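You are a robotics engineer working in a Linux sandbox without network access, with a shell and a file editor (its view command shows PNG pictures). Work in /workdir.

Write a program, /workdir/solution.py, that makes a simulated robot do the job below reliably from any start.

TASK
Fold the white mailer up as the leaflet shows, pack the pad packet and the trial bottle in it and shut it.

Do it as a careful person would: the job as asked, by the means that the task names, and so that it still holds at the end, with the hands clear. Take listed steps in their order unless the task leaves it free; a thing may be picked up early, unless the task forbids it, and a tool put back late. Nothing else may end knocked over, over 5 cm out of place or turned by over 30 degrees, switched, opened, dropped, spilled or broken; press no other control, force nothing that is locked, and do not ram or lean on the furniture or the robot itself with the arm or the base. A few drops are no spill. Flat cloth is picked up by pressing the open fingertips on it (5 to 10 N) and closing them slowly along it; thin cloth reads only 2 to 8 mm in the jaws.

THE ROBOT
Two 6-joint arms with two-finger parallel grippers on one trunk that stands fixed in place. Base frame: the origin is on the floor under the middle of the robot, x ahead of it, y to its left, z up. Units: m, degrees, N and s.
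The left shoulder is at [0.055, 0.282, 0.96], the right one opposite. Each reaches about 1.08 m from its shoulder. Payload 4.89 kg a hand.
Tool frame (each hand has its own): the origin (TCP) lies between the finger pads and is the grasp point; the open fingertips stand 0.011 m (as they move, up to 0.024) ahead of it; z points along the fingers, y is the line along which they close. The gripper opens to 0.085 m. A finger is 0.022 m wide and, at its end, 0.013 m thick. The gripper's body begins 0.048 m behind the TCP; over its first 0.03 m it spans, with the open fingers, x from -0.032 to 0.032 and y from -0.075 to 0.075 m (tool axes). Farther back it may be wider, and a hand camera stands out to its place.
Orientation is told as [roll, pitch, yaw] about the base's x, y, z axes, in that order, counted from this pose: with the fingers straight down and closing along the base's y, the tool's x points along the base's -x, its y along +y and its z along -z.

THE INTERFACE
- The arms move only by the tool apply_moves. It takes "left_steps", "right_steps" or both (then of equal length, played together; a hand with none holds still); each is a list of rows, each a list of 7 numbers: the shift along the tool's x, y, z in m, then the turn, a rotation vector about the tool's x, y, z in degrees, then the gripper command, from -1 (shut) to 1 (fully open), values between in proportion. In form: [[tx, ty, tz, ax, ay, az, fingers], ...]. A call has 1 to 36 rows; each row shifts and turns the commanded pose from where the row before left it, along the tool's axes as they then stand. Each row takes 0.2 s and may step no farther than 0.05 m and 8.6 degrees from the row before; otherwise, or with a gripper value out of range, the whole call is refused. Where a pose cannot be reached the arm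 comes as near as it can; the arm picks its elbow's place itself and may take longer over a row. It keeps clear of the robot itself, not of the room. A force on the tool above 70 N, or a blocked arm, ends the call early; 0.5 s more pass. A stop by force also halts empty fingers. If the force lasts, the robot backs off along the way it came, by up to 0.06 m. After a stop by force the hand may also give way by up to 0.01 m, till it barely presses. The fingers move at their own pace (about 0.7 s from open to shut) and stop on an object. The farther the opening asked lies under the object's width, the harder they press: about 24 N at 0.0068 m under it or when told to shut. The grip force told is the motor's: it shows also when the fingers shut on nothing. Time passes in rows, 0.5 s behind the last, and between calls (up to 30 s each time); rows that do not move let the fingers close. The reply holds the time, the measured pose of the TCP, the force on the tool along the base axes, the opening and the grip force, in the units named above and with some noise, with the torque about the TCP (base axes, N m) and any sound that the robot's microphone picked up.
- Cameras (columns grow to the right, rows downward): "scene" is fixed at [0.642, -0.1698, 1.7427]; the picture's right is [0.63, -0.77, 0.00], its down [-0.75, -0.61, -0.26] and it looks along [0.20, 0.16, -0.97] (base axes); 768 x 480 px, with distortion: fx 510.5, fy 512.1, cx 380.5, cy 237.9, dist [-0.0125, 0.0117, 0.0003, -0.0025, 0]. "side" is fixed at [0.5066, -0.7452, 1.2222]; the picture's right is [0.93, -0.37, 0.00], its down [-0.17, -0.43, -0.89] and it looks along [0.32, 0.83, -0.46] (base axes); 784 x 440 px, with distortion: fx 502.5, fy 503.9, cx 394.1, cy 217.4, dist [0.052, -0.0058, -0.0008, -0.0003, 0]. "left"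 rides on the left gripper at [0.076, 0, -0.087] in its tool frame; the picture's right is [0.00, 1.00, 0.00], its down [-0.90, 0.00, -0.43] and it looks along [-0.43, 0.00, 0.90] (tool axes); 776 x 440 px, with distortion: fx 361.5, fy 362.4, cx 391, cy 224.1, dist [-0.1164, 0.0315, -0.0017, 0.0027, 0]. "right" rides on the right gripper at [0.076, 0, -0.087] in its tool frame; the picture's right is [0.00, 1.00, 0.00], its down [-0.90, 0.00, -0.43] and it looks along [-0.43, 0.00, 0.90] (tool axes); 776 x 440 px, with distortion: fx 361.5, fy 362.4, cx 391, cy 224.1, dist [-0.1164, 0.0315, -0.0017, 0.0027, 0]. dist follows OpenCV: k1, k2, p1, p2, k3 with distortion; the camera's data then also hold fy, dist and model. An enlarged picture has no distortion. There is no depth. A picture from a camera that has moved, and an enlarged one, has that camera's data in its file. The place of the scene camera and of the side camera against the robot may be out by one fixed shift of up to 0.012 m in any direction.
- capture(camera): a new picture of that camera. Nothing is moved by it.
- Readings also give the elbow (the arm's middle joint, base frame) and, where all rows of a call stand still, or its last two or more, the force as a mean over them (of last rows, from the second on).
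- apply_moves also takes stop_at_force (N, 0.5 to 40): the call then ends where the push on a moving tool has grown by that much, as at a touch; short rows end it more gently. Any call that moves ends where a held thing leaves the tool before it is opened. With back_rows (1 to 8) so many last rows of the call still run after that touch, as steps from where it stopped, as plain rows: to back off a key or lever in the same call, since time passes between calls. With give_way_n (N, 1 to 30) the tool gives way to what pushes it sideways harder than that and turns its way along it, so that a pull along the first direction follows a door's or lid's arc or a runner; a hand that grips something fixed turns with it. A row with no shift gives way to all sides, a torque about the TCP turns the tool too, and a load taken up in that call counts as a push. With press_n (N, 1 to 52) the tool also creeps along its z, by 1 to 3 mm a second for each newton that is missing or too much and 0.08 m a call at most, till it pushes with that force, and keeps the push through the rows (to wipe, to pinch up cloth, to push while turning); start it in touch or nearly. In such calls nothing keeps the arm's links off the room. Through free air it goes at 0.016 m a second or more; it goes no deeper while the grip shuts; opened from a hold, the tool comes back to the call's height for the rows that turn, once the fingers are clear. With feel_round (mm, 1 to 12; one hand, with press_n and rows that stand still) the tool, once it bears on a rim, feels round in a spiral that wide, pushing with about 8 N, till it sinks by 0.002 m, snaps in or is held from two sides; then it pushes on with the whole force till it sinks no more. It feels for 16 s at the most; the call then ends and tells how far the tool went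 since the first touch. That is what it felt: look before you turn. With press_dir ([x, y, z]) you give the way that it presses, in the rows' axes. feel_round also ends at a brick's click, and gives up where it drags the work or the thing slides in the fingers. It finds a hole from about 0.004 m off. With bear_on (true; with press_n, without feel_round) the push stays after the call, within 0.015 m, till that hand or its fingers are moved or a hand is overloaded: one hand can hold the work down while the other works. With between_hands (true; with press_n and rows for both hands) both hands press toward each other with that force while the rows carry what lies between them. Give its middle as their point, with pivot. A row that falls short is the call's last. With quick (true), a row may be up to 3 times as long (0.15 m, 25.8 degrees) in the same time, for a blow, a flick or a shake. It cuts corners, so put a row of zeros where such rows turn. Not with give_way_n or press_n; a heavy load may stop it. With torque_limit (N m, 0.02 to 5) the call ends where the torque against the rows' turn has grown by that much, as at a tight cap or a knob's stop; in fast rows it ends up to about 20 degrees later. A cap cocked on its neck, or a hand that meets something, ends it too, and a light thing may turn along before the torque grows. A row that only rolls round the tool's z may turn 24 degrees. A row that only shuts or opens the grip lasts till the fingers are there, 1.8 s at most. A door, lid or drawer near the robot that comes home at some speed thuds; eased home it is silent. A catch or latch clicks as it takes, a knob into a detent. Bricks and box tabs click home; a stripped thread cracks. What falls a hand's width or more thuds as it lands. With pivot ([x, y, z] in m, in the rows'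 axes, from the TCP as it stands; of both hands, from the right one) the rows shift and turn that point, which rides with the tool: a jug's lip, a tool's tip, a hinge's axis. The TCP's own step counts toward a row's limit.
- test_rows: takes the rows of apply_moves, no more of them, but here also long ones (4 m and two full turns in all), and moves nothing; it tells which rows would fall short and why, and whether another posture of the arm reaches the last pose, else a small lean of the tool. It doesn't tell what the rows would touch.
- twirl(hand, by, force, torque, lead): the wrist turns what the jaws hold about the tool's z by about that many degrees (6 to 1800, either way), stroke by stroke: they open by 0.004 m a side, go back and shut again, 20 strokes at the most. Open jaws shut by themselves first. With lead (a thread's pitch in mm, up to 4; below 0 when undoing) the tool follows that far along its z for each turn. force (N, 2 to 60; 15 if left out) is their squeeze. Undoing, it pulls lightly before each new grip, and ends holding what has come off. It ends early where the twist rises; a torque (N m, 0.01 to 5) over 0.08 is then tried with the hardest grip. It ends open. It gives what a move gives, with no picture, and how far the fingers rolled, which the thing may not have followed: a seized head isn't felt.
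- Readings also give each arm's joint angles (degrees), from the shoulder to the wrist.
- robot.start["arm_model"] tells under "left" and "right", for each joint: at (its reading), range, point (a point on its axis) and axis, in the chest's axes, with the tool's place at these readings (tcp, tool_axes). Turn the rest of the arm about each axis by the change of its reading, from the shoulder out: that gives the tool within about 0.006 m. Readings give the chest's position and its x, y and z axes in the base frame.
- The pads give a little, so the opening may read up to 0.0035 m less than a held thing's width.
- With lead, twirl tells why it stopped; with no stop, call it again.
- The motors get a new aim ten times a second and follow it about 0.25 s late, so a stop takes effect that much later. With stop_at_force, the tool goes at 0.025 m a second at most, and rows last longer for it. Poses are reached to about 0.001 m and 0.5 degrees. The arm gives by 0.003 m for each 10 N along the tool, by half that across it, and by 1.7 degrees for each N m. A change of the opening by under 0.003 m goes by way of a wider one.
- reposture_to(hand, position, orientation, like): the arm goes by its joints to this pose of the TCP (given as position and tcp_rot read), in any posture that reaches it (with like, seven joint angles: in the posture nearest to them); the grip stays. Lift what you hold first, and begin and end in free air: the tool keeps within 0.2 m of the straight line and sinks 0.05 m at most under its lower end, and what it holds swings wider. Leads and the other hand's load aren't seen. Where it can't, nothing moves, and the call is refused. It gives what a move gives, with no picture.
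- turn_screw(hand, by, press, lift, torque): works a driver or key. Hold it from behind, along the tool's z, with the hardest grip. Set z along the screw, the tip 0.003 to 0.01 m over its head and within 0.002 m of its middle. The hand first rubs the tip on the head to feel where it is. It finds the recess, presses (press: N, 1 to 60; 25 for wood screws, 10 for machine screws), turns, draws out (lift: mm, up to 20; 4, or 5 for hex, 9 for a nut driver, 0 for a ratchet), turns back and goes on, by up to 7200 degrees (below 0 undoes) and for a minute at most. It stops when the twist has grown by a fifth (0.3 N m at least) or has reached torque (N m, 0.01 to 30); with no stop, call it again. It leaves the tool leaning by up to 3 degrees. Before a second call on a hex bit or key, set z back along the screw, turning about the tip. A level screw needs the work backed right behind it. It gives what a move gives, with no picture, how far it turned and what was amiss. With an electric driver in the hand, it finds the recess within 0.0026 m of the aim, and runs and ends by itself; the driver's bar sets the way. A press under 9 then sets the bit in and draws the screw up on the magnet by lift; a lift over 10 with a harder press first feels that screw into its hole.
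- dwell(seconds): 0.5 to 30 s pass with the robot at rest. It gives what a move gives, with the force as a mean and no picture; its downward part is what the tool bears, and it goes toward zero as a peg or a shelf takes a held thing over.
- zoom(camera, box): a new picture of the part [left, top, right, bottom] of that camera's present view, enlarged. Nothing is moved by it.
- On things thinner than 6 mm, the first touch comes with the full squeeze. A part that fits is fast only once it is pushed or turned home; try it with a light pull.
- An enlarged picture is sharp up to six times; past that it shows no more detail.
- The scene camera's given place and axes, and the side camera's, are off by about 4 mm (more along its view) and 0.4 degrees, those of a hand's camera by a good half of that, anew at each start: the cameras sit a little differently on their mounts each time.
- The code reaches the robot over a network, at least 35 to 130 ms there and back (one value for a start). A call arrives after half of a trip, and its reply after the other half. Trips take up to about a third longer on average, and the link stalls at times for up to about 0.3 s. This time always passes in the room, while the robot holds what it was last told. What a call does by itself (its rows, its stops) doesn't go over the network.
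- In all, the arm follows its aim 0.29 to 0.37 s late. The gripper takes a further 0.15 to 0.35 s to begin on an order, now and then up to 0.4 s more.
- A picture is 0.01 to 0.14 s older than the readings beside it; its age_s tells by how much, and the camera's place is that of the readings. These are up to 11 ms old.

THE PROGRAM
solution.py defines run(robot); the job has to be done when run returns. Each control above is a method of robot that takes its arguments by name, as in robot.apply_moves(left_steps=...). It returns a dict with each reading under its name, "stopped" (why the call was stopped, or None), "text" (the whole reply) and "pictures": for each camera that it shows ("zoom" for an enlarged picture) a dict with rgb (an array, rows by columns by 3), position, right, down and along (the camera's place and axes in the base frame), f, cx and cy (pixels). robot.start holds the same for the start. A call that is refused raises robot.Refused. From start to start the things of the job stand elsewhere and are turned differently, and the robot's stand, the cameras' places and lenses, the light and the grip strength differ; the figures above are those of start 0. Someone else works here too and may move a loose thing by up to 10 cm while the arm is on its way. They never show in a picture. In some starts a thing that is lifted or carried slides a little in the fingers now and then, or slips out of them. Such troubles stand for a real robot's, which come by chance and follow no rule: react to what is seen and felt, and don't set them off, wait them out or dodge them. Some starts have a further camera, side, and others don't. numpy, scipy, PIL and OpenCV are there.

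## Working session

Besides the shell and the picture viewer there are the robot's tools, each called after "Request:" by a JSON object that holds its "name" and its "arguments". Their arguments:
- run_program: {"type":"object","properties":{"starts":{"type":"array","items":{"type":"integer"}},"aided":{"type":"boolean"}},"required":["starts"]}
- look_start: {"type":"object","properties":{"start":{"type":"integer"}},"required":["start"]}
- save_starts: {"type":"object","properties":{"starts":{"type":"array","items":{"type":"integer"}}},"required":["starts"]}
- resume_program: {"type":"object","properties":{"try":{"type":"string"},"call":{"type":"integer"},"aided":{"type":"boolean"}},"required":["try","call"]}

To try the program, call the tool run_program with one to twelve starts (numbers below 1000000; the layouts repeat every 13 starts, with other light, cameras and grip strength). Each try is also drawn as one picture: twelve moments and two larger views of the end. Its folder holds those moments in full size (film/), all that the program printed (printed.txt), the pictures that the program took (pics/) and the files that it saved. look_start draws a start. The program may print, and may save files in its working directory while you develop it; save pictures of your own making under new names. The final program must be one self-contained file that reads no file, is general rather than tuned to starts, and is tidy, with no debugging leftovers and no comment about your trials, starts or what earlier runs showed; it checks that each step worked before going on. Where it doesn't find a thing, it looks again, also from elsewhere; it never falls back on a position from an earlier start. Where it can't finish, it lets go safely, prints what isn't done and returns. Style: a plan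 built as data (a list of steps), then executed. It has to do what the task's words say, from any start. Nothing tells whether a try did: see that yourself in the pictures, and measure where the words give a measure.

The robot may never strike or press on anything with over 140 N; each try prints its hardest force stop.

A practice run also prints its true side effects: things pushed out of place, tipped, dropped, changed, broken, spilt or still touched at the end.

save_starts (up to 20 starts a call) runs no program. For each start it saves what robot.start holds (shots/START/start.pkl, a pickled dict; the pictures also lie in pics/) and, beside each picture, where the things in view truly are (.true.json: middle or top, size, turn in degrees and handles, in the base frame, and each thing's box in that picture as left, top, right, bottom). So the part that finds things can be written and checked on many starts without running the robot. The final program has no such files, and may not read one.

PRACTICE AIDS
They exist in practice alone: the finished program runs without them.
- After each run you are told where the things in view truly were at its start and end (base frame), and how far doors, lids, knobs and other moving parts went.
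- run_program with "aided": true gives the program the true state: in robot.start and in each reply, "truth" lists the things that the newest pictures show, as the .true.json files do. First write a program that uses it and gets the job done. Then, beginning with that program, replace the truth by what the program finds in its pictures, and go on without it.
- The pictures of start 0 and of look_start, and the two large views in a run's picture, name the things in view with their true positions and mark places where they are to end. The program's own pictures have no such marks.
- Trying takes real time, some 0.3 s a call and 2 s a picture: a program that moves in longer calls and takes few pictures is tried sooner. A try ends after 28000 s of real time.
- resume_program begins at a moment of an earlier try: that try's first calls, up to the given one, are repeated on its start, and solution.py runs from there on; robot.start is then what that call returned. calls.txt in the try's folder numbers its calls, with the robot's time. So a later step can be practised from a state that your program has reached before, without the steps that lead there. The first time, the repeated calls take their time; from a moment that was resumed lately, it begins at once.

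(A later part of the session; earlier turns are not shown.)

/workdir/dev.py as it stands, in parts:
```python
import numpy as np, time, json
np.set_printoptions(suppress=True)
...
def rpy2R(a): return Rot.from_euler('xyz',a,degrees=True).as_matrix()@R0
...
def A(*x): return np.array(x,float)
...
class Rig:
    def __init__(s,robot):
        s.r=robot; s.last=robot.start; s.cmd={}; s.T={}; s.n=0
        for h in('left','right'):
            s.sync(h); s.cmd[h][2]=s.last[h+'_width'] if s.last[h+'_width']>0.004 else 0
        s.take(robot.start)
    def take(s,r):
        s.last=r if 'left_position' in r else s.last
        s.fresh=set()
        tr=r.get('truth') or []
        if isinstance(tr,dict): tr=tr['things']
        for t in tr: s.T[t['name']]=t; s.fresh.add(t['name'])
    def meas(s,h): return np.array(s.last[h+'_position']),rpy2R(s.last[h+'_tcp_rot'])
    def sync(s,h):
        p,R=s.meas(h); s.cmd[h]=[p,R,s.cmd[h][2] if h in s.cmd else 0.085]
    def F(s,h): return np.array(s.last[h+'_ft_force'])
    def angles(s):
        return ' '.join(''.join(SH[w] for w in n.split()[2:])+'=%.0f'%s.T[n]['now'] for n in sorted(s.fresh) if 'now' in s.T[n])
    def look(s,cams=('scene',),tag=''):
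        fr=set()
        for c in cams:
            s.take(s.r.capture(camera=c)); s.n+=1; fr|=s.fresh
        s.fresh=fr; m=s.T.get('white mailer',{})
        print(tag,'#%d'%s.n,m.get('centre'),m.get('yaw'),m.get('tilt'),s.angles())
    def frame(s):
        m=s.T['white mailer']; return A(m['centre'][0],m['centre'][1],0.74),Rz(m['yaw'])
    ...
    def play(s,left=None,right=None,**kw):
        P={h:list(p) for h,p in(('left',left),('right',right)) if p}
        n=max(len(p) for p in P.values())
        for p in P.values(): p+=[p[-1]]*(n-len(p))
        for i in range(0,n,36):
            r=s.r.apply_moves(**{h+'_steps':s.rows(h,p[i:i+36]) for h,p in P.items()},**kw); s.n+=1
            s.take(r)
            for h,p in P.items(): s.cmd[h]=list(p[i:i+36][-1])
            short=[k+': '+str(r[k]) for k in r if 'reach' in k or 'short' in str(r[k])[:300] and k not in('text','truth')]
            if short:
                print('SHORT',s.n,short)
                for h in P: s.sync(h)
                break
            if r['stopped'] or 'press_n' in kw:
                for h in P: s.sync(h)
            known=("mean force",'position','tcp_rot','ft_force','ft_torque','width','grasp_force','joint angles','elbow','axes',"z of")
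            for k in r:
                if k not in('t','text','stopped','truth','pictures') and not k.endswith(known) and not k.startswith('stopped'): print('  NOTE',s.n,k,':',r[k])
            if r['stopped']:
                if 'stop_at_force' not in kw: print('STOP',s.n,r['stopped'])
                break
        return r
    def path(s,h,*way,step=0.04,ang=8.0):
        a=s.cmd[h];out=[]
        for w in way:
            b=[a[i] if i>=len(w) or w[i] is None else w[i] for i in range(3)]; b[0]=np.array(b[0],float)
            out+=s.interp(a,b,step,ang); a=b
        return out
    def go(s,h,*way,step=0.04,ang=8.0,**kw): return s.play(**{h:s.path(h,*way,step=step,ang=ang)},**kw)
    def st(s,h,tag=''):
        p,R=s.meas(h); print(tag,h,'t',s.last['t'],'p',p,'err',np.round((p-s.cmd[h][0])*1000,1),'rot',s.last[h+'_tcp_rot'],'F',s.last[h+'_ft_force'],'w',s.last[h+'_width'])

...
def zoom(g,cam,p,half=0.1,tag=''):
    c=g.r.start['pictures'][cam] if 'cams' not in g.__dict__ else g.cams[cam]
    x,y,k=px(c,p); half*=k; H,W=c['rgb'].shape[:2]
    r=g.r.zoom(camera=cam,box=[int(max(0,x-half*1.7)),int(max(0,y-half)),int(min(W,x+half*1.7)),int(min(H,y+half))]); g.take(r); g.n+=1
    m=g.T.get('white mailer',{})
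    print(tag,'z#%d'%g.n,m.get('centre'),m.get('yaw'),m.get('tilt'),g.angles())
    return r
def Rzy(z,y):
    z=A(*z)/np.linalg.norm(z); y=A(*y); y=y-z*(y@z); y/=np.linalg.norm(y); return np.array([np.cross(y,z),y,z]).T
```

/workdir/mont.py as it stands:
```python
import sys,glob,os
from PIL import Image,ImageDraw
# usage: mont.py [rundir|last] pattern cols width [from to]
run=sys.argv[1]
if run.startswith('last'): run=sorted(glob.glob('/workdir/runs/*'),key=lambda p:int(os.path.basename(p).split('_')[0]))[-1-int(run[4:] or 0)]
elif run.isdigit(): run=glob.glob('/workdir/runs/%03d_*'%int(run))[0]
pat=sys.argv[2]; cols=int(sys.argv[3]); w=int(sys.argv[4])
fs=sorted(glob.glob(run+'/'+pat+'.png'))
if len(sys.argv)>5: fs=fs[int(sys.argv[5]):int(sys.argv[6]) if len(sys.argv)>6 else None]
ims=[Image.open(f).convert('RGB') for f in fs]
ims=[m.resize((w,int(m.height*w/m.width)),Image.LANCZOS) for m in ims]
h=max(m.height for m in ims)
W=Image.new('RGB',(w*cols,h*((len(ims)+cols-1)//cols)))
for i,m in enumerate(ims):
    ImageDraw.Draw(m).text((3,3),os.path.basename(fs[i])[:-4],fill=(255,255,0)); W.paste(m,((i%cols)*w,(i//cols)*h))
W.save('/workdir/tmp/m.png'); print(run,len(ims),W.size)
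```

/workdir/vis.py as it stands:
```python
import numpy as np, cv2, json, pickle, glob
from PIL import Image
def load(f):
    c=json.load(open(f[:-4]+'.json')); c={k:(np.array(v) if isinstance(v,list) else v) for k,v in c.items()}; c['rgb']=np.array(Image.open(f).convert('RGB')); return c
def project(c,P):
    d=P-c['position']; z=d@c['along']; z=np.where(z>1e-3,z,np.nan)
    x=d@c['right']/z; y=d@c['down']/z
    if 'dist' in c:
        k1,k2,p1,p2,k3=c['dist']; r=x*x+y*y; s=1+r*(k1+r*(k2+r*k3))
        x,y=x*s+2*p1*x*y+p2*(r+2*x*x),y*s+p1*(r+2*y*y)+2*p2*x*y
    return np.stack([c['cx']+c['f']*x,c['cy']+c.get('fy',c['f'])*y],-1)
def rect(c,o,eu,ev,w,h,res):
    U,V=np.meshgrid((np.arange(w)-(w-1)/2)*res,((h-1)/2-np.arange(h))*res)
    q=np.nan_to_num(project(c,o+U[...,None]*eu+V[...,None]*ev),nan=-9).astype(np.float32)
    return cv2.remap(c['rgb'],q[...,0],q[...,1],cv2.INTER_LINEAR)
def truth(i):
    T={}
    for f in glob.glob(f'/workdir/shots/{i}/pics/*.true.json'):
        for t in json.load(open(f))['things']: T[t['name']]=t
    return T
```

View /workdir/tmp/m1.png

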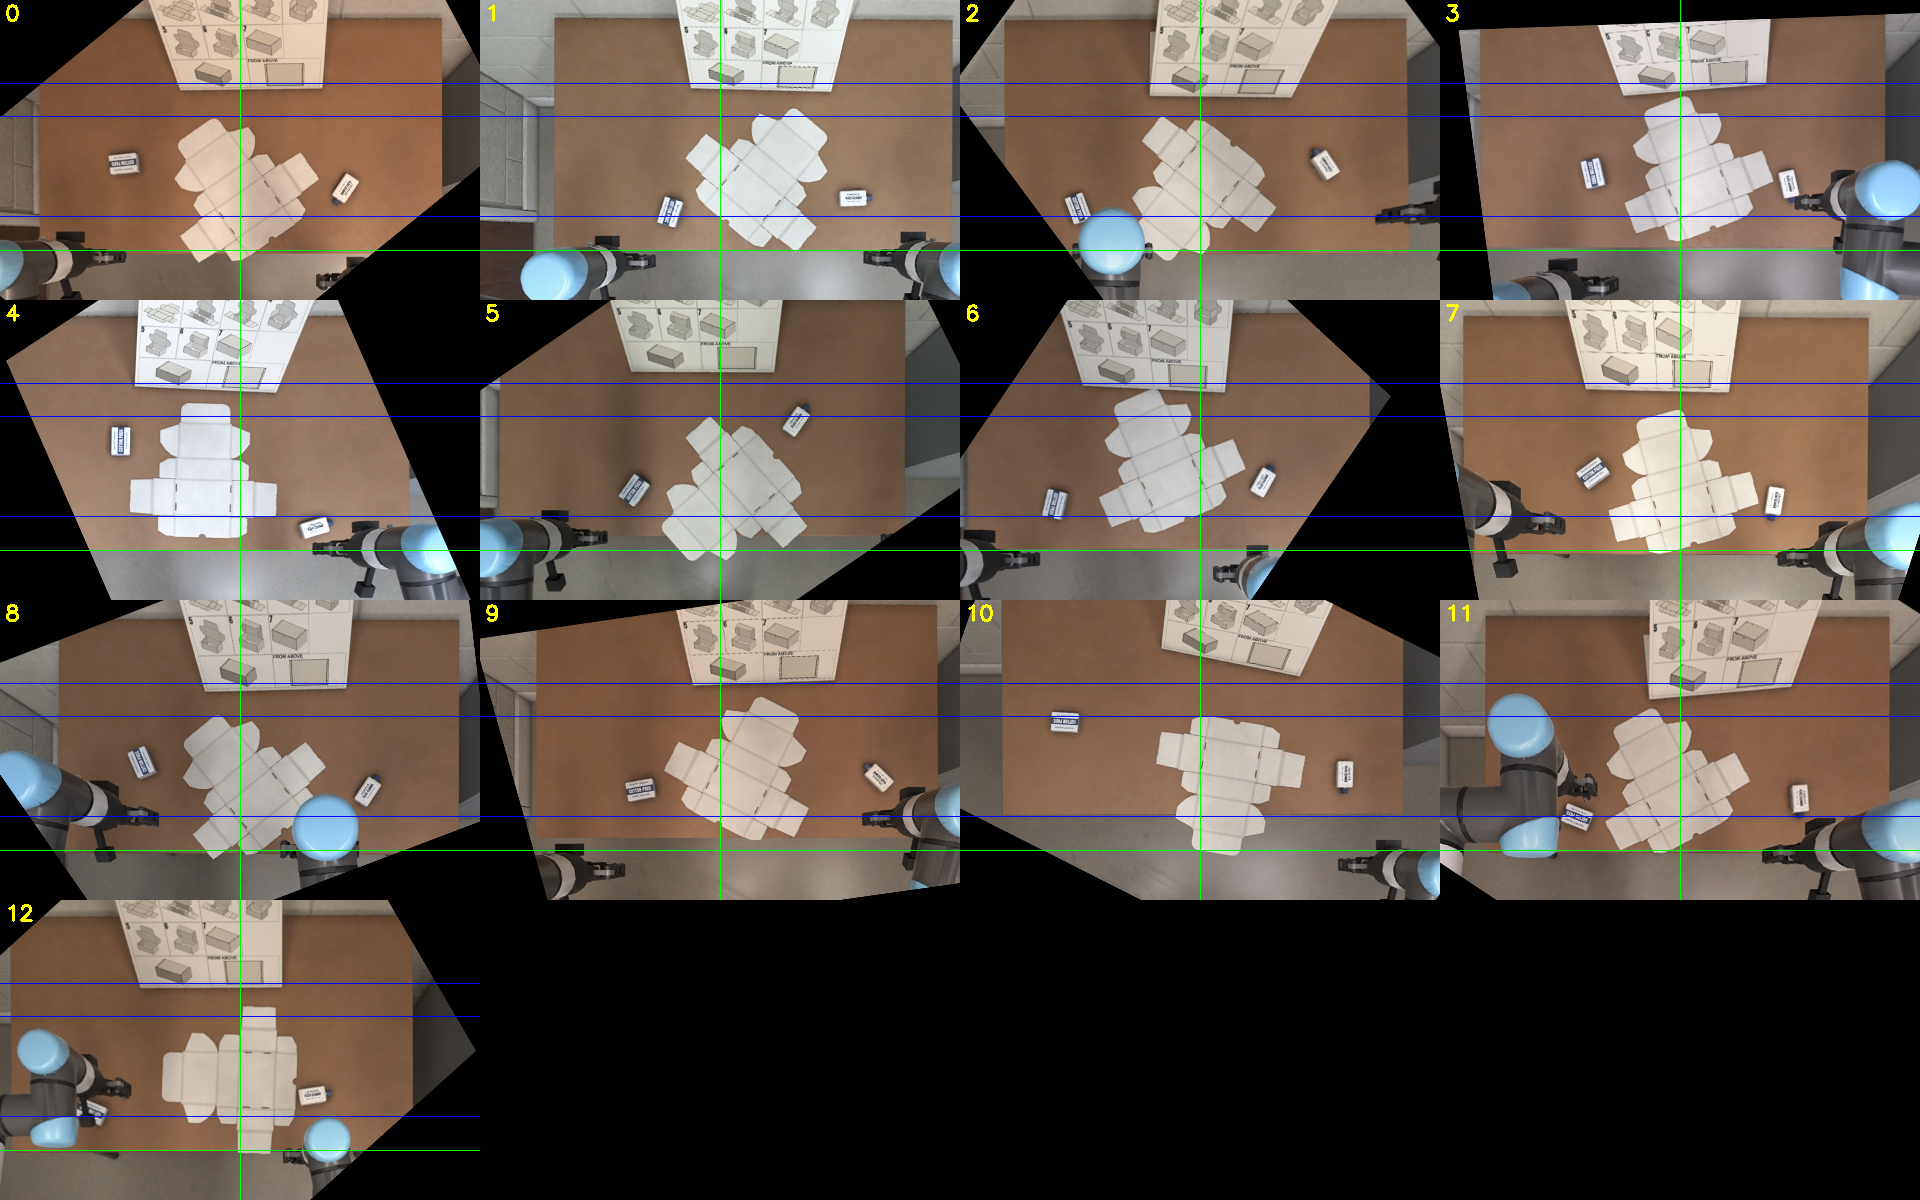

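View /workdir/tmp/m2.png

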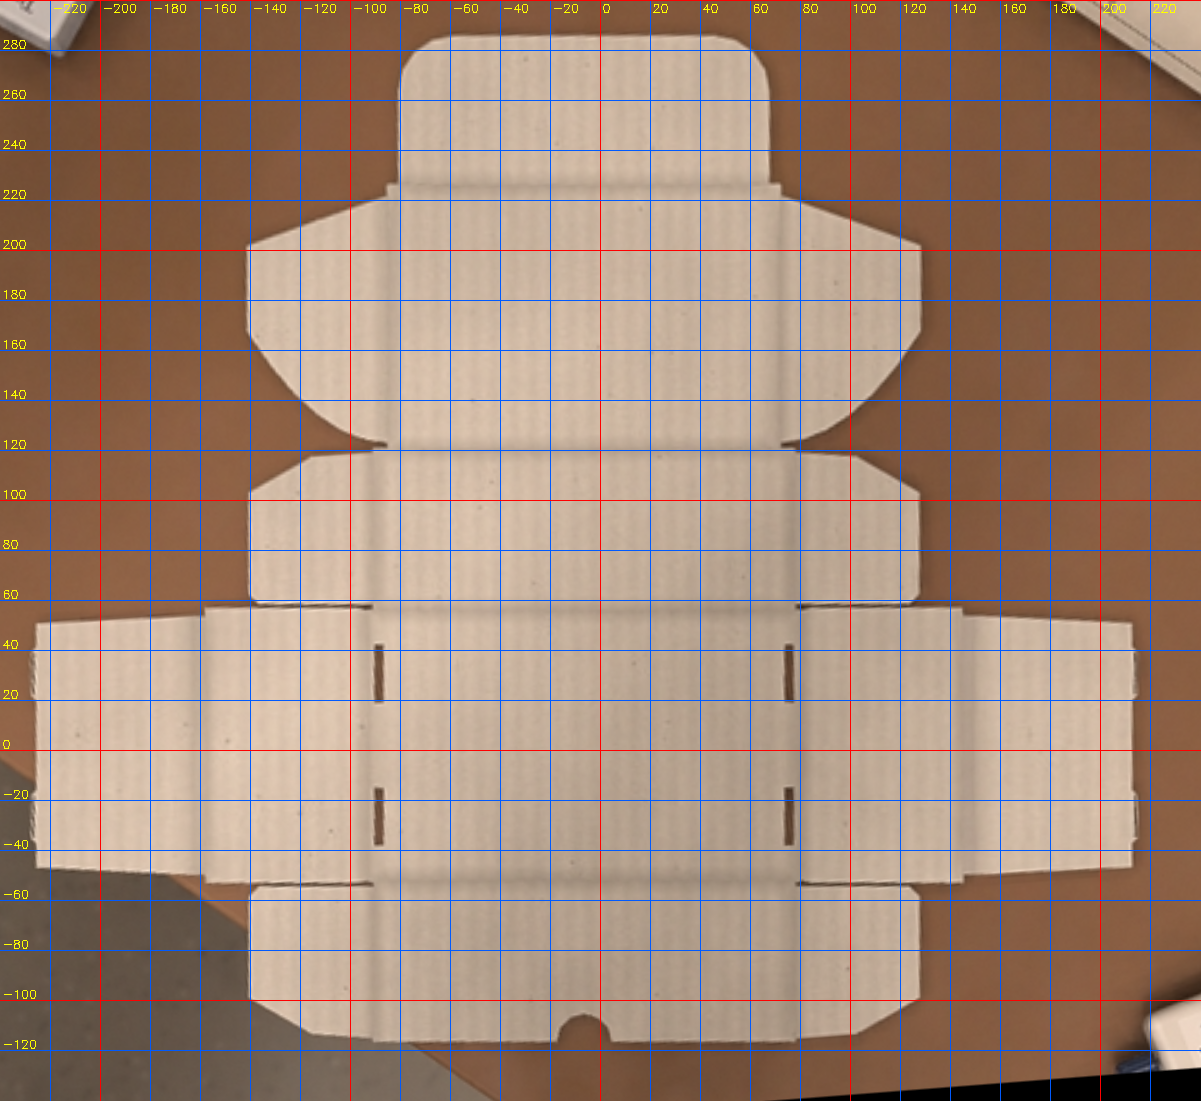

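```bash
cd /workdir
cat > solution.py <<'EOF'
import sys; sys.path.insert(0,'/workdir')
from dev import *
def run(robot):
    g=Rig(robot)
    o,M=g.frame()
    W=lambda u,v,z: o+M@A(u,v,z)
    g.go('left',(A(0.75,0.3,0.9),rpy2R([0,0,0]),0.0),(W(0,0.06,0.03),))
    g.go('left',(W(0,0.06,0.022),),step=0.004)
    g.go('left',(W(0,0.06,0.022)+A(-0.07,-0.07,0),),step=0.01)
    g.go('left',(g.cmd['left'][0]+A(0,0,0.03),)); g.look(['side'])
    o,M=g.frame()
    Rh=M@Rzy((0.35,-0.25,-1),(0,1,0))
    g.go('left',(W(-0.05,0.038,0.05)-0.0238*Rh[:,2],Rh),(W(-0.05,0.038,0.0)-0.0238*Rh[:,2],)); g.st('left')
    def pose(th,t=35,r=0.05):
        R=M@Rzy((0,np.sin(np.radians(t)),-np.cos(np.radians(t))),(-1,0,0))
        a=np.radians(th); rr=0.0058
        c=W(0.04,-0.0535-r*np.cos(a)-rr*np.sin(a),0.001+r*np.sin(a)-rr*np.cos(a))
        return [c-R@A(-0.006,0,0.0238-0.005),R,0]
    def arc(a,b): return [pose(x) for x in np.linspace(a,b,int(abs(b-a)/8)+2)]
    p=pose(-20); q=p[0]+M@A(0,-0.04,0)
    g.go('right',(q+A(0,0,0.12),p[1],0),(q,),p)
    cur=-20
    for th in(10,30,60,90,115,140,160):
        g.play(right=arc(cur,th)); zoom(g,'side',W(0,-0.03,0.02),0.1,'held %d'%th)
        r=robot.dwell(seconds=2); print('     F',np.round(M.T@np.array(r.get('right_mean force',r['right_ft_force'])),2))
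        cur=max(-20,th-100); g.play(right=arc(th,cur)); zoom(g,'side',W(0,-0.03,0.02),0.1,'free')
        if th in(90,160):
            robot.dwell(seconds=30); zoom(g,'side',W(0,-0.03,0.02),0.1,'later')
EOF
cat > /tmp/f.sh <<'EOF'
EOF
sed -i "s/for n in sorted(s.fresh) if 'now' in s.T\[n\])/for n in sorted(s.fresh) if abs(s.T[n].get('now',0))>0.5)/" dev.py
```

```text
(no output)
```

Request:
{"name": "run_program", "arguments": {"starts": [4], "aided": true}}

```text
start 4: the program crashed; ended at 34 s after 21 calls; force stops 5, the hardest at 81 N; side effects: mailer is still touched; picture: runs/010_start4/film.png
truly, at the start (base frame, m): white mailer middle [0.749, 0.106, 0.741], turned -92.0 degrees; pad packet middle [0.916, 0.352, 0.749], turned -1.0 degrees; white mailer inside top [0.753, 0.106, 0.742], turned -92.0 degrees; trial bottle middle [0.661, -0.228, 0.75], turned -73.0 degrees; white mailer right front ear middle [0.662, 0.002, 0.741], turned to -0.0 degrees (shut 90.0, open 0.0); white mailer right inner wall middle [0.743, -0.08, 0.741], turned to 0.0 degrees (shut 90.0, open 0.0); white mailer right wall top middle [0.744, -0.046, 0.741], turned to 0.0 degrees (shut 90.0, open 0.0); white mailer right outer wall middle [0.745, -0.012, 0.741], turned to -0.0 degrees (shut 90.0, open 0.0); white mailer front wall middle [0.664, 0.109, 0.741], turned to 0.0 degrees (shut 90.0, open 0.0); white mailer right back ear middle [0.829, -0.003, 0.741], turned to 0.0 degrees (shut 90.0, open 0.0)
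truly, at the end (base frame, m): white mailer middle [0.714, 0.068, 0.741], turned -92.0 degrees; pad packet middle [0.916, 0.352, 0.749], turned -1.0 degrees; white mailer inside top [0.718, 0.068, 0.742], turned -92.0 degrees; trial bottle middle [0.661, -0.228, 0.75], turned -73.0 degrees; white mailer left back ear middle [0.802, 0.172, 0.741], turned to 0.0 degrees (shut 90.0, open 0.0); white mailer front wall middle [0.629, 0.072, 0.741], turned to 0.1 degrees (shut 90.0, open 0.0); white mailer left outer wall middle [0.719, 0.186, 0.741], turned to 0.0 degrees (shut 90.0, open 0.0); white mailer back wall middle [0.799, 0.065, 0.741], turned to -0.0 degrees (shut 90.0, open 0.0); white mailer right front ear middle [0.626, -0.035, 0.741], turned to 0.2 degrees (shut 90.0, open 0.0); white mailer left wall top middle [0.72, 0.22, 0.741], turned to 0.0 degrees (shut 90.0, open 0.0); white mailer left inner wall middle [0.721, 0.254, 0.741], turned to 0.0 degrees (shut 90.0, open 0.0); white mailer left front ear middle [0.634, 0.179, 0.741], turned to 0.0 degrees (shut 90.0, open 0.0); white mailer left lid wing middle [0.889, 0.162, 0.741], turned to 0.0 degrees (shut 90.0, open 0.0); white mailer lid middle [0.883, 0.061, 0.741], turned to 0.0 degrees (shut 90.0, open 0.0); white mailer right outer wall middle [0.709, -0.05, 0.741], turned to -0.0 degrees (shut 90.0, open 0.0); white mailer right back ear middle [0.793, -0.042, 0.741], turned to 0.0 degrees (shut 90.0, open 0.0)
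truly, parts that move: white mailer right front ear turns from 90 (shut) to 0 (open) degrees: -0 at the start, -0 to 0.2 on the way, 0.2 at the end; white mailer right inner wall turns from 90 (shut) to 0 (open) degrees: 0 at the start, 0 to 0 on the way, 0 at the end; white mailer right wall top turns from 90 (shut) to 0 (open) degrees: 0 at the start, 0 to 0 on the way, 0 at the end; white mailer right outer wall turns from 90 (shut) to 0 (open) degrees: -0 at the start, -0 to 0.1 on the way, -0 at the end; white mailer front wall turns from 90 (shut) to 0 (open) degrees: 0 at the start, 0 to 0.1 on the way, 0.1 at the end; white mailer right back ear turns from 90 (shut) to 0 (open) degrees: 0 at the start, 0 to 0.1 on the way, 0 at the end; white mailer back wall turns from 90 (shut) to 0 (open) degrees: -0 at the start, -0 to -0 on the way, -0 at the end; white mailer left back ear turns from 90 (shut) to 0 (open) degrees: 0 at the start, 0 to 0 on the way, 0 at the end
 #5 [0.712, 0.068, 0.741] -92.0 0 
 left t 13.8 p [0.7572 0.1257 0.7671] err [-0.3  1.6  5.2] rot [-13.4, -19.3, -92.1] F [-5.8, 0.3, 16.2] w 0.0
  NOTE 7 stops so far : 1, the hardest at 70 N
STOP 7 stopped in row 11 (right hand): the force on the tool passed its limit at 70 N (the readings are from after the stop); the commanded pose is now the measured one
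  NOTE 8 stops so far : 1, the hardest at 70 N
held 10 z#9 [0.713, 0.068, 0.741] -92.0 0 
     F [ -2.11 -52.15 -37.72]
  NOTE 10 stops so far : 2, the hardest at 78 N
STOP 10 stopped in row 5 (right hand): the force on the tool passed its limit at 78 N (the readings are from after the stop); the commanded pose is now the measured one
free z#11 [0.713, 0.068, 0.741] -92.0 0 
  NOTE 12 stops so far : 3, the hardest at 78 N
STOP 12 stopped in row 8 (right hand): the force on the tool passed its limit at 75 N (the readings are from after the stop); the commanded pose is now the measured one
held 30 z#13 [0.713, 0.068, 0.741] -92.0 0 
     F [ 0.18 -0.42  0.21]
  NOTE 14 stops so far : 4, the hardest at 81 N
STOP 14 stopped in row 8 (right hand): the force on the tool passed its limit at 81 N (the readings are from after the stop); the commanded pose is now the measured one
free z#15 [0.714, 0.068, 0.741] -92.0 0 
  NOTE 16 stops so far : 5, the hardest at 81 N
STOP 16 stopped in row 3 (right hand): the force on the tool passed its limit at 77 N (the readings are from after the stop); the commanded pose is now the measured one
held 60 z#17 [0.714, 0.068, 0.741] -92.0 0 
     F [ 1.36 -6.11  1.72]
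Traceback (most recent call last):
  File "solution.py", line 26, in run
    cur=max(-20,th-100); g.play(right=arc(th,cur)); zoom(g,'side',W(0,-0.03,0.02),0.1,'free')
                         ~~~~~~^^^^^^^^^^^^^^^^^^^
  File "/workdir/dev.py", line 56, in play
    r=s.r.apply_moves(**{h+'_steps':s.rows(h,p[i:i+36]) for h,p in P.items()},**kw); s.n+=1
Refused: row 1 steps farther than a row can; nothing moved
```

```bash
cd /workdir; python3 mont.py last 'film/*' 3 500 4 10
```

```text
/workdir/runs/010_start4 6 (1500, 624)
```

View /workdir/tmp/m.png

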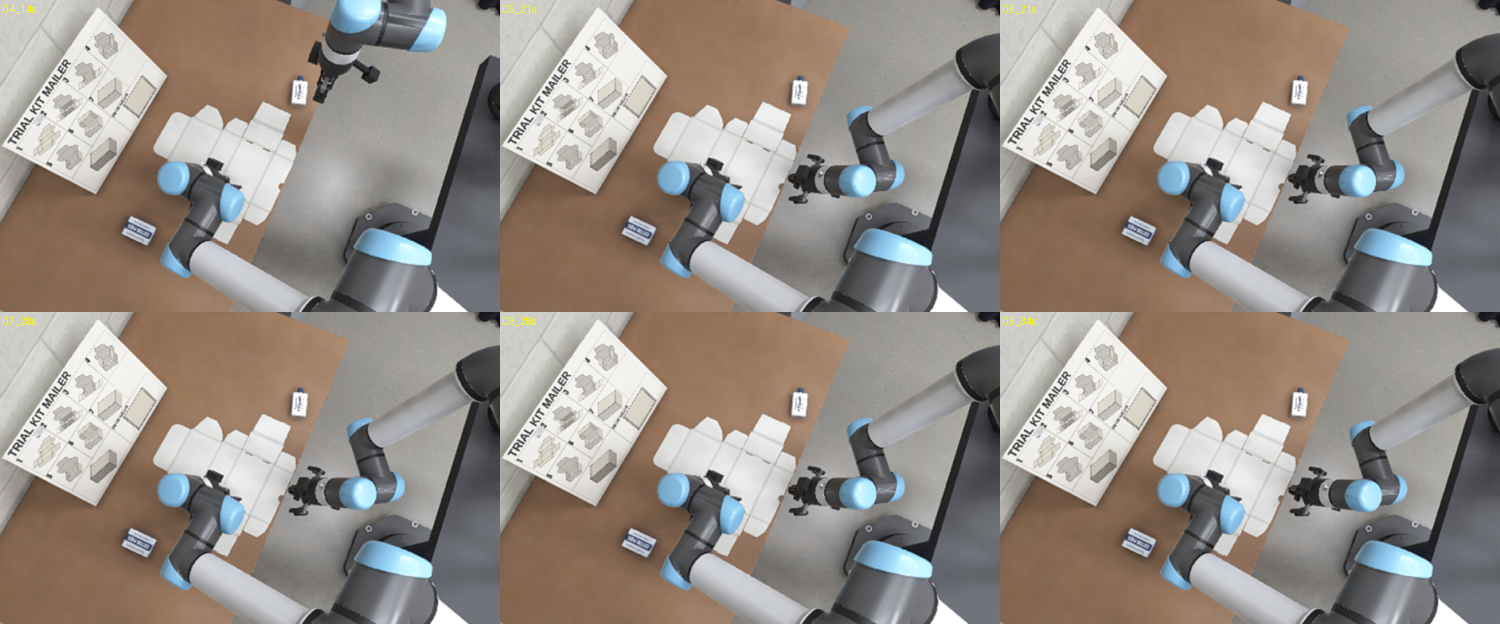

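```bash
cd /workdir
sed -i "s/if 'stop_at_force' not in kw: print('STOP',s.n,r\['stopped'\])/if 'stop_at_force' not in kw: raise RuntimeError('STOP %d %s'%(s.n,r['stopped']))/" dev.py
sed -i 's/A(-0.07,-0.07,0)/A(-0.145,-0.1,0)/' solution.py
```

```text
(no output)
```

Request:
{"name": "run_program", "arguments": {"starts": [4], "aided": true}}

```text
start 4: the program ran to its end; ended at 144 s after 46 calls; force stops 0; side effects: mailer is still touched; picture: runs/011_start4/film.png
truly, at the start (base frame, m): white mailer middle [0.749, 0.106, 0.741], turned -92.0 degrees; pad packet middle [0.916, 0.352, 0.749], turned -1.0 degrees; white mailer inside top [0.753, 0.106, 0.742], turned -92.0 degrees; trial bottle middle [0.661, -0.228, 0.75], turned -73.0 degrees; white mailer right front ear middle [0.662, 0.002, 0.741], turned to -0.0 degrees (shut 90.0, open 0.0); white mailer right inner wall middle [0.743, -0.08, 0.741], turned to 0.0 degrees (shut 90.0, open 0.0); white mailer right wall top middle [0.744, -0.046, 0.741], turned to 0.0 degrees (shut 90.0, open 0.0); white mailer right outer wall middle [0.745, -0.012, 0.741], turned to -0.0 degrees (shut 90.0, open 0.0); white mailer front wall middle [0.664, 0.109, 0.741], turned to 0.0 degrees (shut 90.0, open 0.0); white mailer right back ear middle [0.829, -0.003, 0.741], turned to 0.0 degrees (shut 90.0, open 0.0)
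truly, at the end (base frame, m): white mailer middle [0.67, 0.042, 0.741], turned -88.0 degrees; pad packet middle [0.916, 0.352, 0.749], turned -1.0 degrees; white mailer inside top [0.674, 0.042, 0.742], turned -88.0 degrees; trial bottle middle [0.661, -0.228, 0.75], turned -73.0 degrees; white mailer front wall middle [0.614, 0.04, 0.772], turned to 84.6 degrees (shut 90.0, open 0.0); white mailer left back ear middle [0.751, 0.151, 0.741], turned to 0.1 degrees (shut 90.0, open 0.0); white mailer back wall middle [0.756, 0.044, 0.741], turned to 0.0 degrees (shut 90.0, open 0.0); white mailer left outer wall middle [0.667, 0.16, 0.741], turned to 0.0 degrees (shut 90.0, open 0.0); white mailer right front ear middle [0.614, -0.067, 0.771], turned to -7.8 degrees (shut 90.0, open 0.0); white mailer left wall top middle [0.666, 0.194, 0.741], turned to -0.0 degrees (shut 90.0, open 0.0); white mailer left front ear middle [0.608, 0.147, 0.771], turned to -7.8 degrees (shut 90.0, open 0.0); white mailer left inner wall middle [0.665, 0.228, 0.741], turned to 0.0 degrees (shut 90.0, open 0.0); white mailer left lid wing middle [0.838, 0.148, 0.741], turned to 0.1 degrees (shut 90.0, open 0.0); white mailer lid middle [0.84, 0.047, 0.741], turned to -0.0 degrees (shut 90.0, open 0.0); white mailer right outer wall middle [0.674, -0.076, 0.741], turned to -0.0 degrees (shut 90.0, open 0.0); white mailer right back ear middle [0.757, -0.063, 0.741], turned to 0.0 degrees (shut 90.0, open 0.0)
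truly, parts that move: white mailer right front ear turns from 90 (shut) to 0 (open) degrees: -0 at the start, -22.9 to -0 on the way, -7.8 at the end; white mailer right inner wall turns from 90 (shut) to 0 (open) degrees: 0 at the start, 0 to 0 on the way, 0 at the end; white mailer right wall top turns from 90 (shut) to 0 (open) degrees: 0 at the start, 0 to 0 on the way, 0 at the end; white mailer right outer wall turns from 90 (shut) to 0 (open) degrees: -0 at the start, -0 to 0.1 on the way, -0 at the end; white mailer front wall turns from 90 (shut) to 0 (open) degrees: 0 at the start, 0 to 148 on the way, 84.6 at the end; white mailer right back ear turns from 90 (shut) to 0 (open) degrees: 0 at the start, 0 to 0 on the way, 0 at the end; white mailer back wall turns from 90 (shut) to 0 (open) degrees: -0 at the start, -0 to 5.7 on the way, 0 at the end; white mailer lid turns from 90 (shut) to 0 (open) degrees: -0 at the start, -0.1 to -0 on the way, -0 at the end
 #5 [0.663, 0.045, 0.741] -93.0 0 
 left t 15.3 p [0.709  0.1009 0.7671] err [-0.4  0.6  5.2] rot [-13.3, -19.4, -93.0] F [-5.4, 0.4, 16.1] w 0.0
held 10 z#9 [0.666, 0.043, 0.744] -91.0 3 Bw=3 Fw=12
     F [ 0.15 -0.85 -0.05]
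free z#11 [0.668, 0.043, 0.741] -90.0 0 Fw=4
held 30 z#13 [0.668, 0.043, 0.746] -90.0 6 Bw=6 Fw=17
     F [-0.38 -1.61 -0.59]
free z#15 [0.668, 0.043, 0.741] -90.0 0 Fw=6
held 60 z#17 [0.669, 0.042, 0.744] -90.0 3 Bw=3 Fw=48
     F [ 0.24 -0.62 -1.31]
free z#19 [0.669, 0.042, 0.741] -90.0 0 Fw=24
held 90 z#21 [0.67, 0.042, 0.741] -89.0 0 Fw=81
     F [-0.09 -1.51 -1.08]
free z#23 [0.67, 0.042, 0.741] -89.0 0 Fw=43
later z#24 [0.67, 0.042, 0.741] -89.0 0 Fw=43
held 115 z#26 [0.67, 0.042, 0.741] -89.0 0 Fw=106
     F [-0.06 -1.9   0.09]
free z#28 [0.67, 0.042, 0.741] -89.0 0 Fw=58
held 140 z#30 [0.67, 0.042, 0.741] -89.0 0 Fw=133
     F [ 0.26 -1.5   0.41]
free z#32 [0.67, 0.042, 0.741] -89.0 0 Fw=74
held 160 z#34 [0.67, 0.042, 0.741] -88.0 0 Fw=147 LFe=-16 RFe=-16
     F [ 0.1  -6.5   8.72]
free z#36 [0.67, 0.042, 0.741] -88.0 0 Fw=85 LFe=-8 RFe=-8
later z#37 [0.67, 0.042, 0.741] -88.0 0 Fw=85 LFe=-8 RFe=-8
```

```bash
cd /workdir
python3 - <<'EOF'
s=open('/workdir/dev.py').read()
s=s.replace("""        s.take(robot.start)
""","""        s.take(robot.start)
        f=s.key(robot.start)
        if robot.start['t']>0:
            s.cmd,s.T,s.cams,s.mem,s.n=pickle.load(open(f,'rb'))
        else: s.cams={k:dict(v,rgb=np.zeros(v['rgb'].shape[:2]+(0,))) for k,v in robot.start['pictures'].items()}; s.mem={}
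    def key(s,r): return '/workdir/states/%.1f_%.3f_%.3f.pkl'%(r['t'],r['left_position'][0],r['right_position'][0])
    def mark(s,tag=''):
        s.take(s.r.dwell(seconds=0.5)); s.n+=1
        pickle.dump((s.cmd,s.T,s.cams,s.mem,s.n),open(s.key(s.last),'wb')); print('MARK',tag,'t=%.1f'%s.last['t'])
""").replace("import numpy as np, time, json","import numpy as np, time, json, pickle")
open('/workdir/dev.py','w').write(s)
s=open('/workdir/solution.py').read()
i=s.index("    for th in(10")
s=s[:i]+"""    g.mark('ready')
    def Z(t): zoom(g,'side',W(0,-0.03,0.02),0.1,t)
    def F():
        r=robot.dwell(seconds=8); print('     F',np.round(M.T@np.array(r.get('right_mean force',r['right_ft_force'])),2))
    F()
    g.play(right=arc(-20,100)+arc(100,20)); Z('quick')
    g.play(right=arc(20,100)); Z('held'); F(); robot.dwell(seconds=30); F(); g.play(right=arc(100,20)); Z('long')
    for k in range(4): g.play(right=arc(20,100)+arc(100,20))
    Z('cycles')
    for th in(70,85,100,120,140,148,154):
        g.play(right=arc(cur if th>70 else 20,th)); cur=th; Z('held'); F()
    g.play(right=arc(cur,60)); Z('free')
    # bend back from inside
    g.go('right',(g.cmd['right'][0]+A(-0.02,0,0.08),))
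    R=M@Rzy((0,0,-1),(-1,0,0))
    def back(th):
        a=np.radians(th); c=W(0.05,-0.0535-0.05*np.cos(a)+0.006*np.sin(a)+0.006,0.05*np.sin(a)+0.006*np.cos(a))
        return [c+A(0,0,0.019),R,0]
    g.go('right',(back(100)[0]+A(0,0,0.04),R),back(100))
    for th in(60,35,5):
        g.play(right=[back(x) for x in np.linspace(100,th,10)]); Z('back')
        g.play(right=[back(x) for x in np.linspace(th,100,10)]); Z('free')
"""
open('/workdir/solution.py','w').write(s)
EOF
mkdir -p states; time python3 -c "
import os
for b in ('egl','osmesa'):
    import subprocess
    print(b,subprocess.run(['python3','-c','import mujoco;m=mujoco.MjModel.from_xml_string(\"<mujoco/>\");r=mujoco.Renderer(m);print(1)'],env=dict(os.environ,MUJOCO_GL=b),capture_output=True,text=True).stdout)
"
```

```text
egl 
osmesa 
real	0m1.665s
user	0m1.319s
sys	0m0.226s
```

Request:
{"name": "run_program", "arguments": {"starts": [4], "aided": true}}

```text
start 4: the program ran to its end; ended at 206 s after 60 calls; force stops 0; side effects: mailer is still touched; picture: runs/012_start4/film.png
truly, at the start (base frame, m): white mailer middle [0.749, 0.106, 0.741], turned -92.0 degrees; pad packet middle [0.916, 0.352, 0.749], turned -1.0 degrees; white mailer inside top [0.753, 0.106, 0.742], turned -92.0 degrees; trial bottle middle [0.661, -0.228, 0.75], turned -73.0 degrees; white mailer right front ear middle [0.662, 0.002, 0.741], turned to -0.0 degrees (shut 90.0, open 0.0); white mailer right inner wall middle [0.743, -0.08, 0.741], turned to 0.0 degrees (shut 90.0, open 0.0); white mailer right wall top middle [0.744, -0.046, 0.741], turned to 0.0 degrees (shut 90.0, open 0.0); white mailer right outer wall middle [0.745, -0.012, 0.741], turned to -0.0 degrees (shut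 90.0, open 0.0); white mailer front wall middle [0.664, 0.109, 0.741], turned to 0.0 degrees (shut 90.0, open 0.0); white mailer right back ear middle [0.829, -0.003, 0.741], turned to 0.0 degrees (shut 90.0, open 0.0)
truly, at the end (base frame, m): white mailer middle [0.669, 0.042, 0.741], turned -89.0 degrees; pad packet middle [0.916, 0.352, 0.749], turned -1.0 degrees; white mailer inside top [0.673, 0.042, 0.742], turned -89.0 degrees; trial bottle middle [0.661, -0.228, 0.75], turned -73.0 degrees; white mailer left back ear middle [0.751, 0.151, 0.741], turned to 0.1 degrees (shut 90.0, open 0.0); white mailer back wall middle [0.755, 0.044, 0.741], turned to 0.0 degrees (shut 90.0, open 0.0); white mailer front wall middle [0.588, 0.041, 0.756], turned to 29.2 degrees (shut 90.0, open 0.0); white mailer left outer wall middle [0.667, 0.16, 0.741], turned to 0.0 degrees (shut 90.0, open 0.0); white mailer right front ear middle [0.591, -0.066, 0.755], turned to -2.0 degrees (shut 90.0, open 0.0); white mailer left wall top middle [0.667, 0.194, 0.741], turned to -0.0 degrees (shut 90.0, open 0.0); white mailer right outer wall middle [0.671, -0.076, 0.741], turned to 0.0 degrees (shut 90.0, open 0.0); white mailer left front ear middle [0.587, 0.148, 0.755], turned to -2.0 degrees (shut 90.0, open 0.0); white mailer right wall top middle [0.672, -0.11, 0.741], turned to -0.0 degrees (shut 90.0, open 0.0); white mailer left inner wall middle [0.666, 0.228, 0.741], turned to -0.0 degrees (shut 90.0, open 0.0); white mailer left lid wing middle [0.838, 0.147, 0.741], turned to 0.1 degrees (shut 90.0, open 0.0); white mailer lid middle [0.839, 0.045, 0.741], turned to -0.0 degrees (shut 90.0, open 0.0)
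truly, parts that move: white mailer right front ear turns from 90 (shut) to 0 (open) degrees: -0 at the start, -16.5 to -0 on the way, -2 at the end; white mailer right inner wall turns from 90 (shut) to 0 (open) degrees: 0 at the start, 0 to 0 on the way, 0 at the end; white mailer right wall top turns from 90 (shut) to 0 (open) degrees: 0 at the start, 0 to 0 on the way, -0 at the end; white mailer right outer wall turns from 90 (shut) to 0 (open) degrees: -0 at the start, -0 to 0.2 on the way, 0 at the end; white mailer front wall turns from 90 (shut) to 0 (open) degrees: 0 at the start, 0 to 145.5 on the way, 29.2 at the end; white mailer right back ear turns from 90 (shut) to 0 (open) degrees: 0 at the start, 0 to 0 on the way, 0 at the end; white mailer back wall turns from 90 (shut) to 0 (open) degrees: -0 at the start, -0 to 0.1 on the way, 0 at the end; white mailer lid turns from 90 (shut) to 0 (open) degrees: -0 at the start, -0.1 to -0 on the way, -0 at the end
 #5 [0.663, 0.045, 0.741] -93.0 0 
 left t 15.4 p [0.709  0.1011 0.7671] err [-0.4  0.8  5.2] rot [-13.4, -19.5, -93.1] F [-5.6, -0.2, 17.2] w 0.0
MARK ready t=19.4
     F [ 0.27 -1.19 -0.29]
quick z#10 [0.669, 0.042, 0.741] -90.0 0 Fw=42
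held z#12 [0.669, 0.042, 0.741] -90.0 0 Fw=92
     F [-0.12 -1.47  0.59]
     F [ 0.25 -1.08  0.31]
long z#14 [0.669, 0.042, 0.741] -89.0 0 Fw=53
cycles z#19 [0.669, 0.042, 0.741] -89.0 0 Fw=53
held z#21 [0.669, 0.042, 0.741] -89.0 0 Fw=62
     F [-0.11 -0.24 -0.43]
held z#23 [0.669, 0.042, 0.741] -89.0 0 Fw=77
     F [ 0.07 -0.77 -0.2 ]
held z#25 [0.669, 0.042, 0.741] -89.0 0 Fw=92
     F [-0.28 -1.22  0.15]
held z#27 [0.669, 0.042, 0.741] -89.0 0 Fw=112
     F [ 0.59 -1.02  0.63]
held z#29 [0.669, 0.042, 0.741] -89.0 0 Fw=131
     F [-0.31 -1.14  0.62]
held z#31 [0.669, 0.042, 0.741] -89.0 0 Fw=139 LFe=-2 RFe=-2
     F [-1.21 -1.4   2.51]
held z#33 [0.669, 0.042, 0.741] -89.0 0 Fw=145 LFe=-13 RFe=-13
     F [ 0.47 -1.29  8.04]
free z#35 [0.67, 0.042, 0.741] -89.0 0 Fw=87 LFe=-5 RFe=-5
back z#39 [0.669, 0.042, 0.741] -89.0 0 Fw=49 LFe=-4 RFe=-4
free z#41 [0.669, 0.042, 0.741] -89.0 0 Fw=69 LFe=-4 RFe=-4
back z#43 [0.669, 0.042, 0.741] -89.0 0 Fw=27 LFe=-2 RFe=-2
free z#45 [0.669, 0.042, 0.741] -89.0 0 Fw=53 LFe=-2 RFe=-2
back z#47 [0.669, 0.042, 0.741] -89.0 0 Fw=3
free z#49 [0.669, 0.042, 0.741] -89.0 0 Fw=29 LFe=-2 RFe=-2
```

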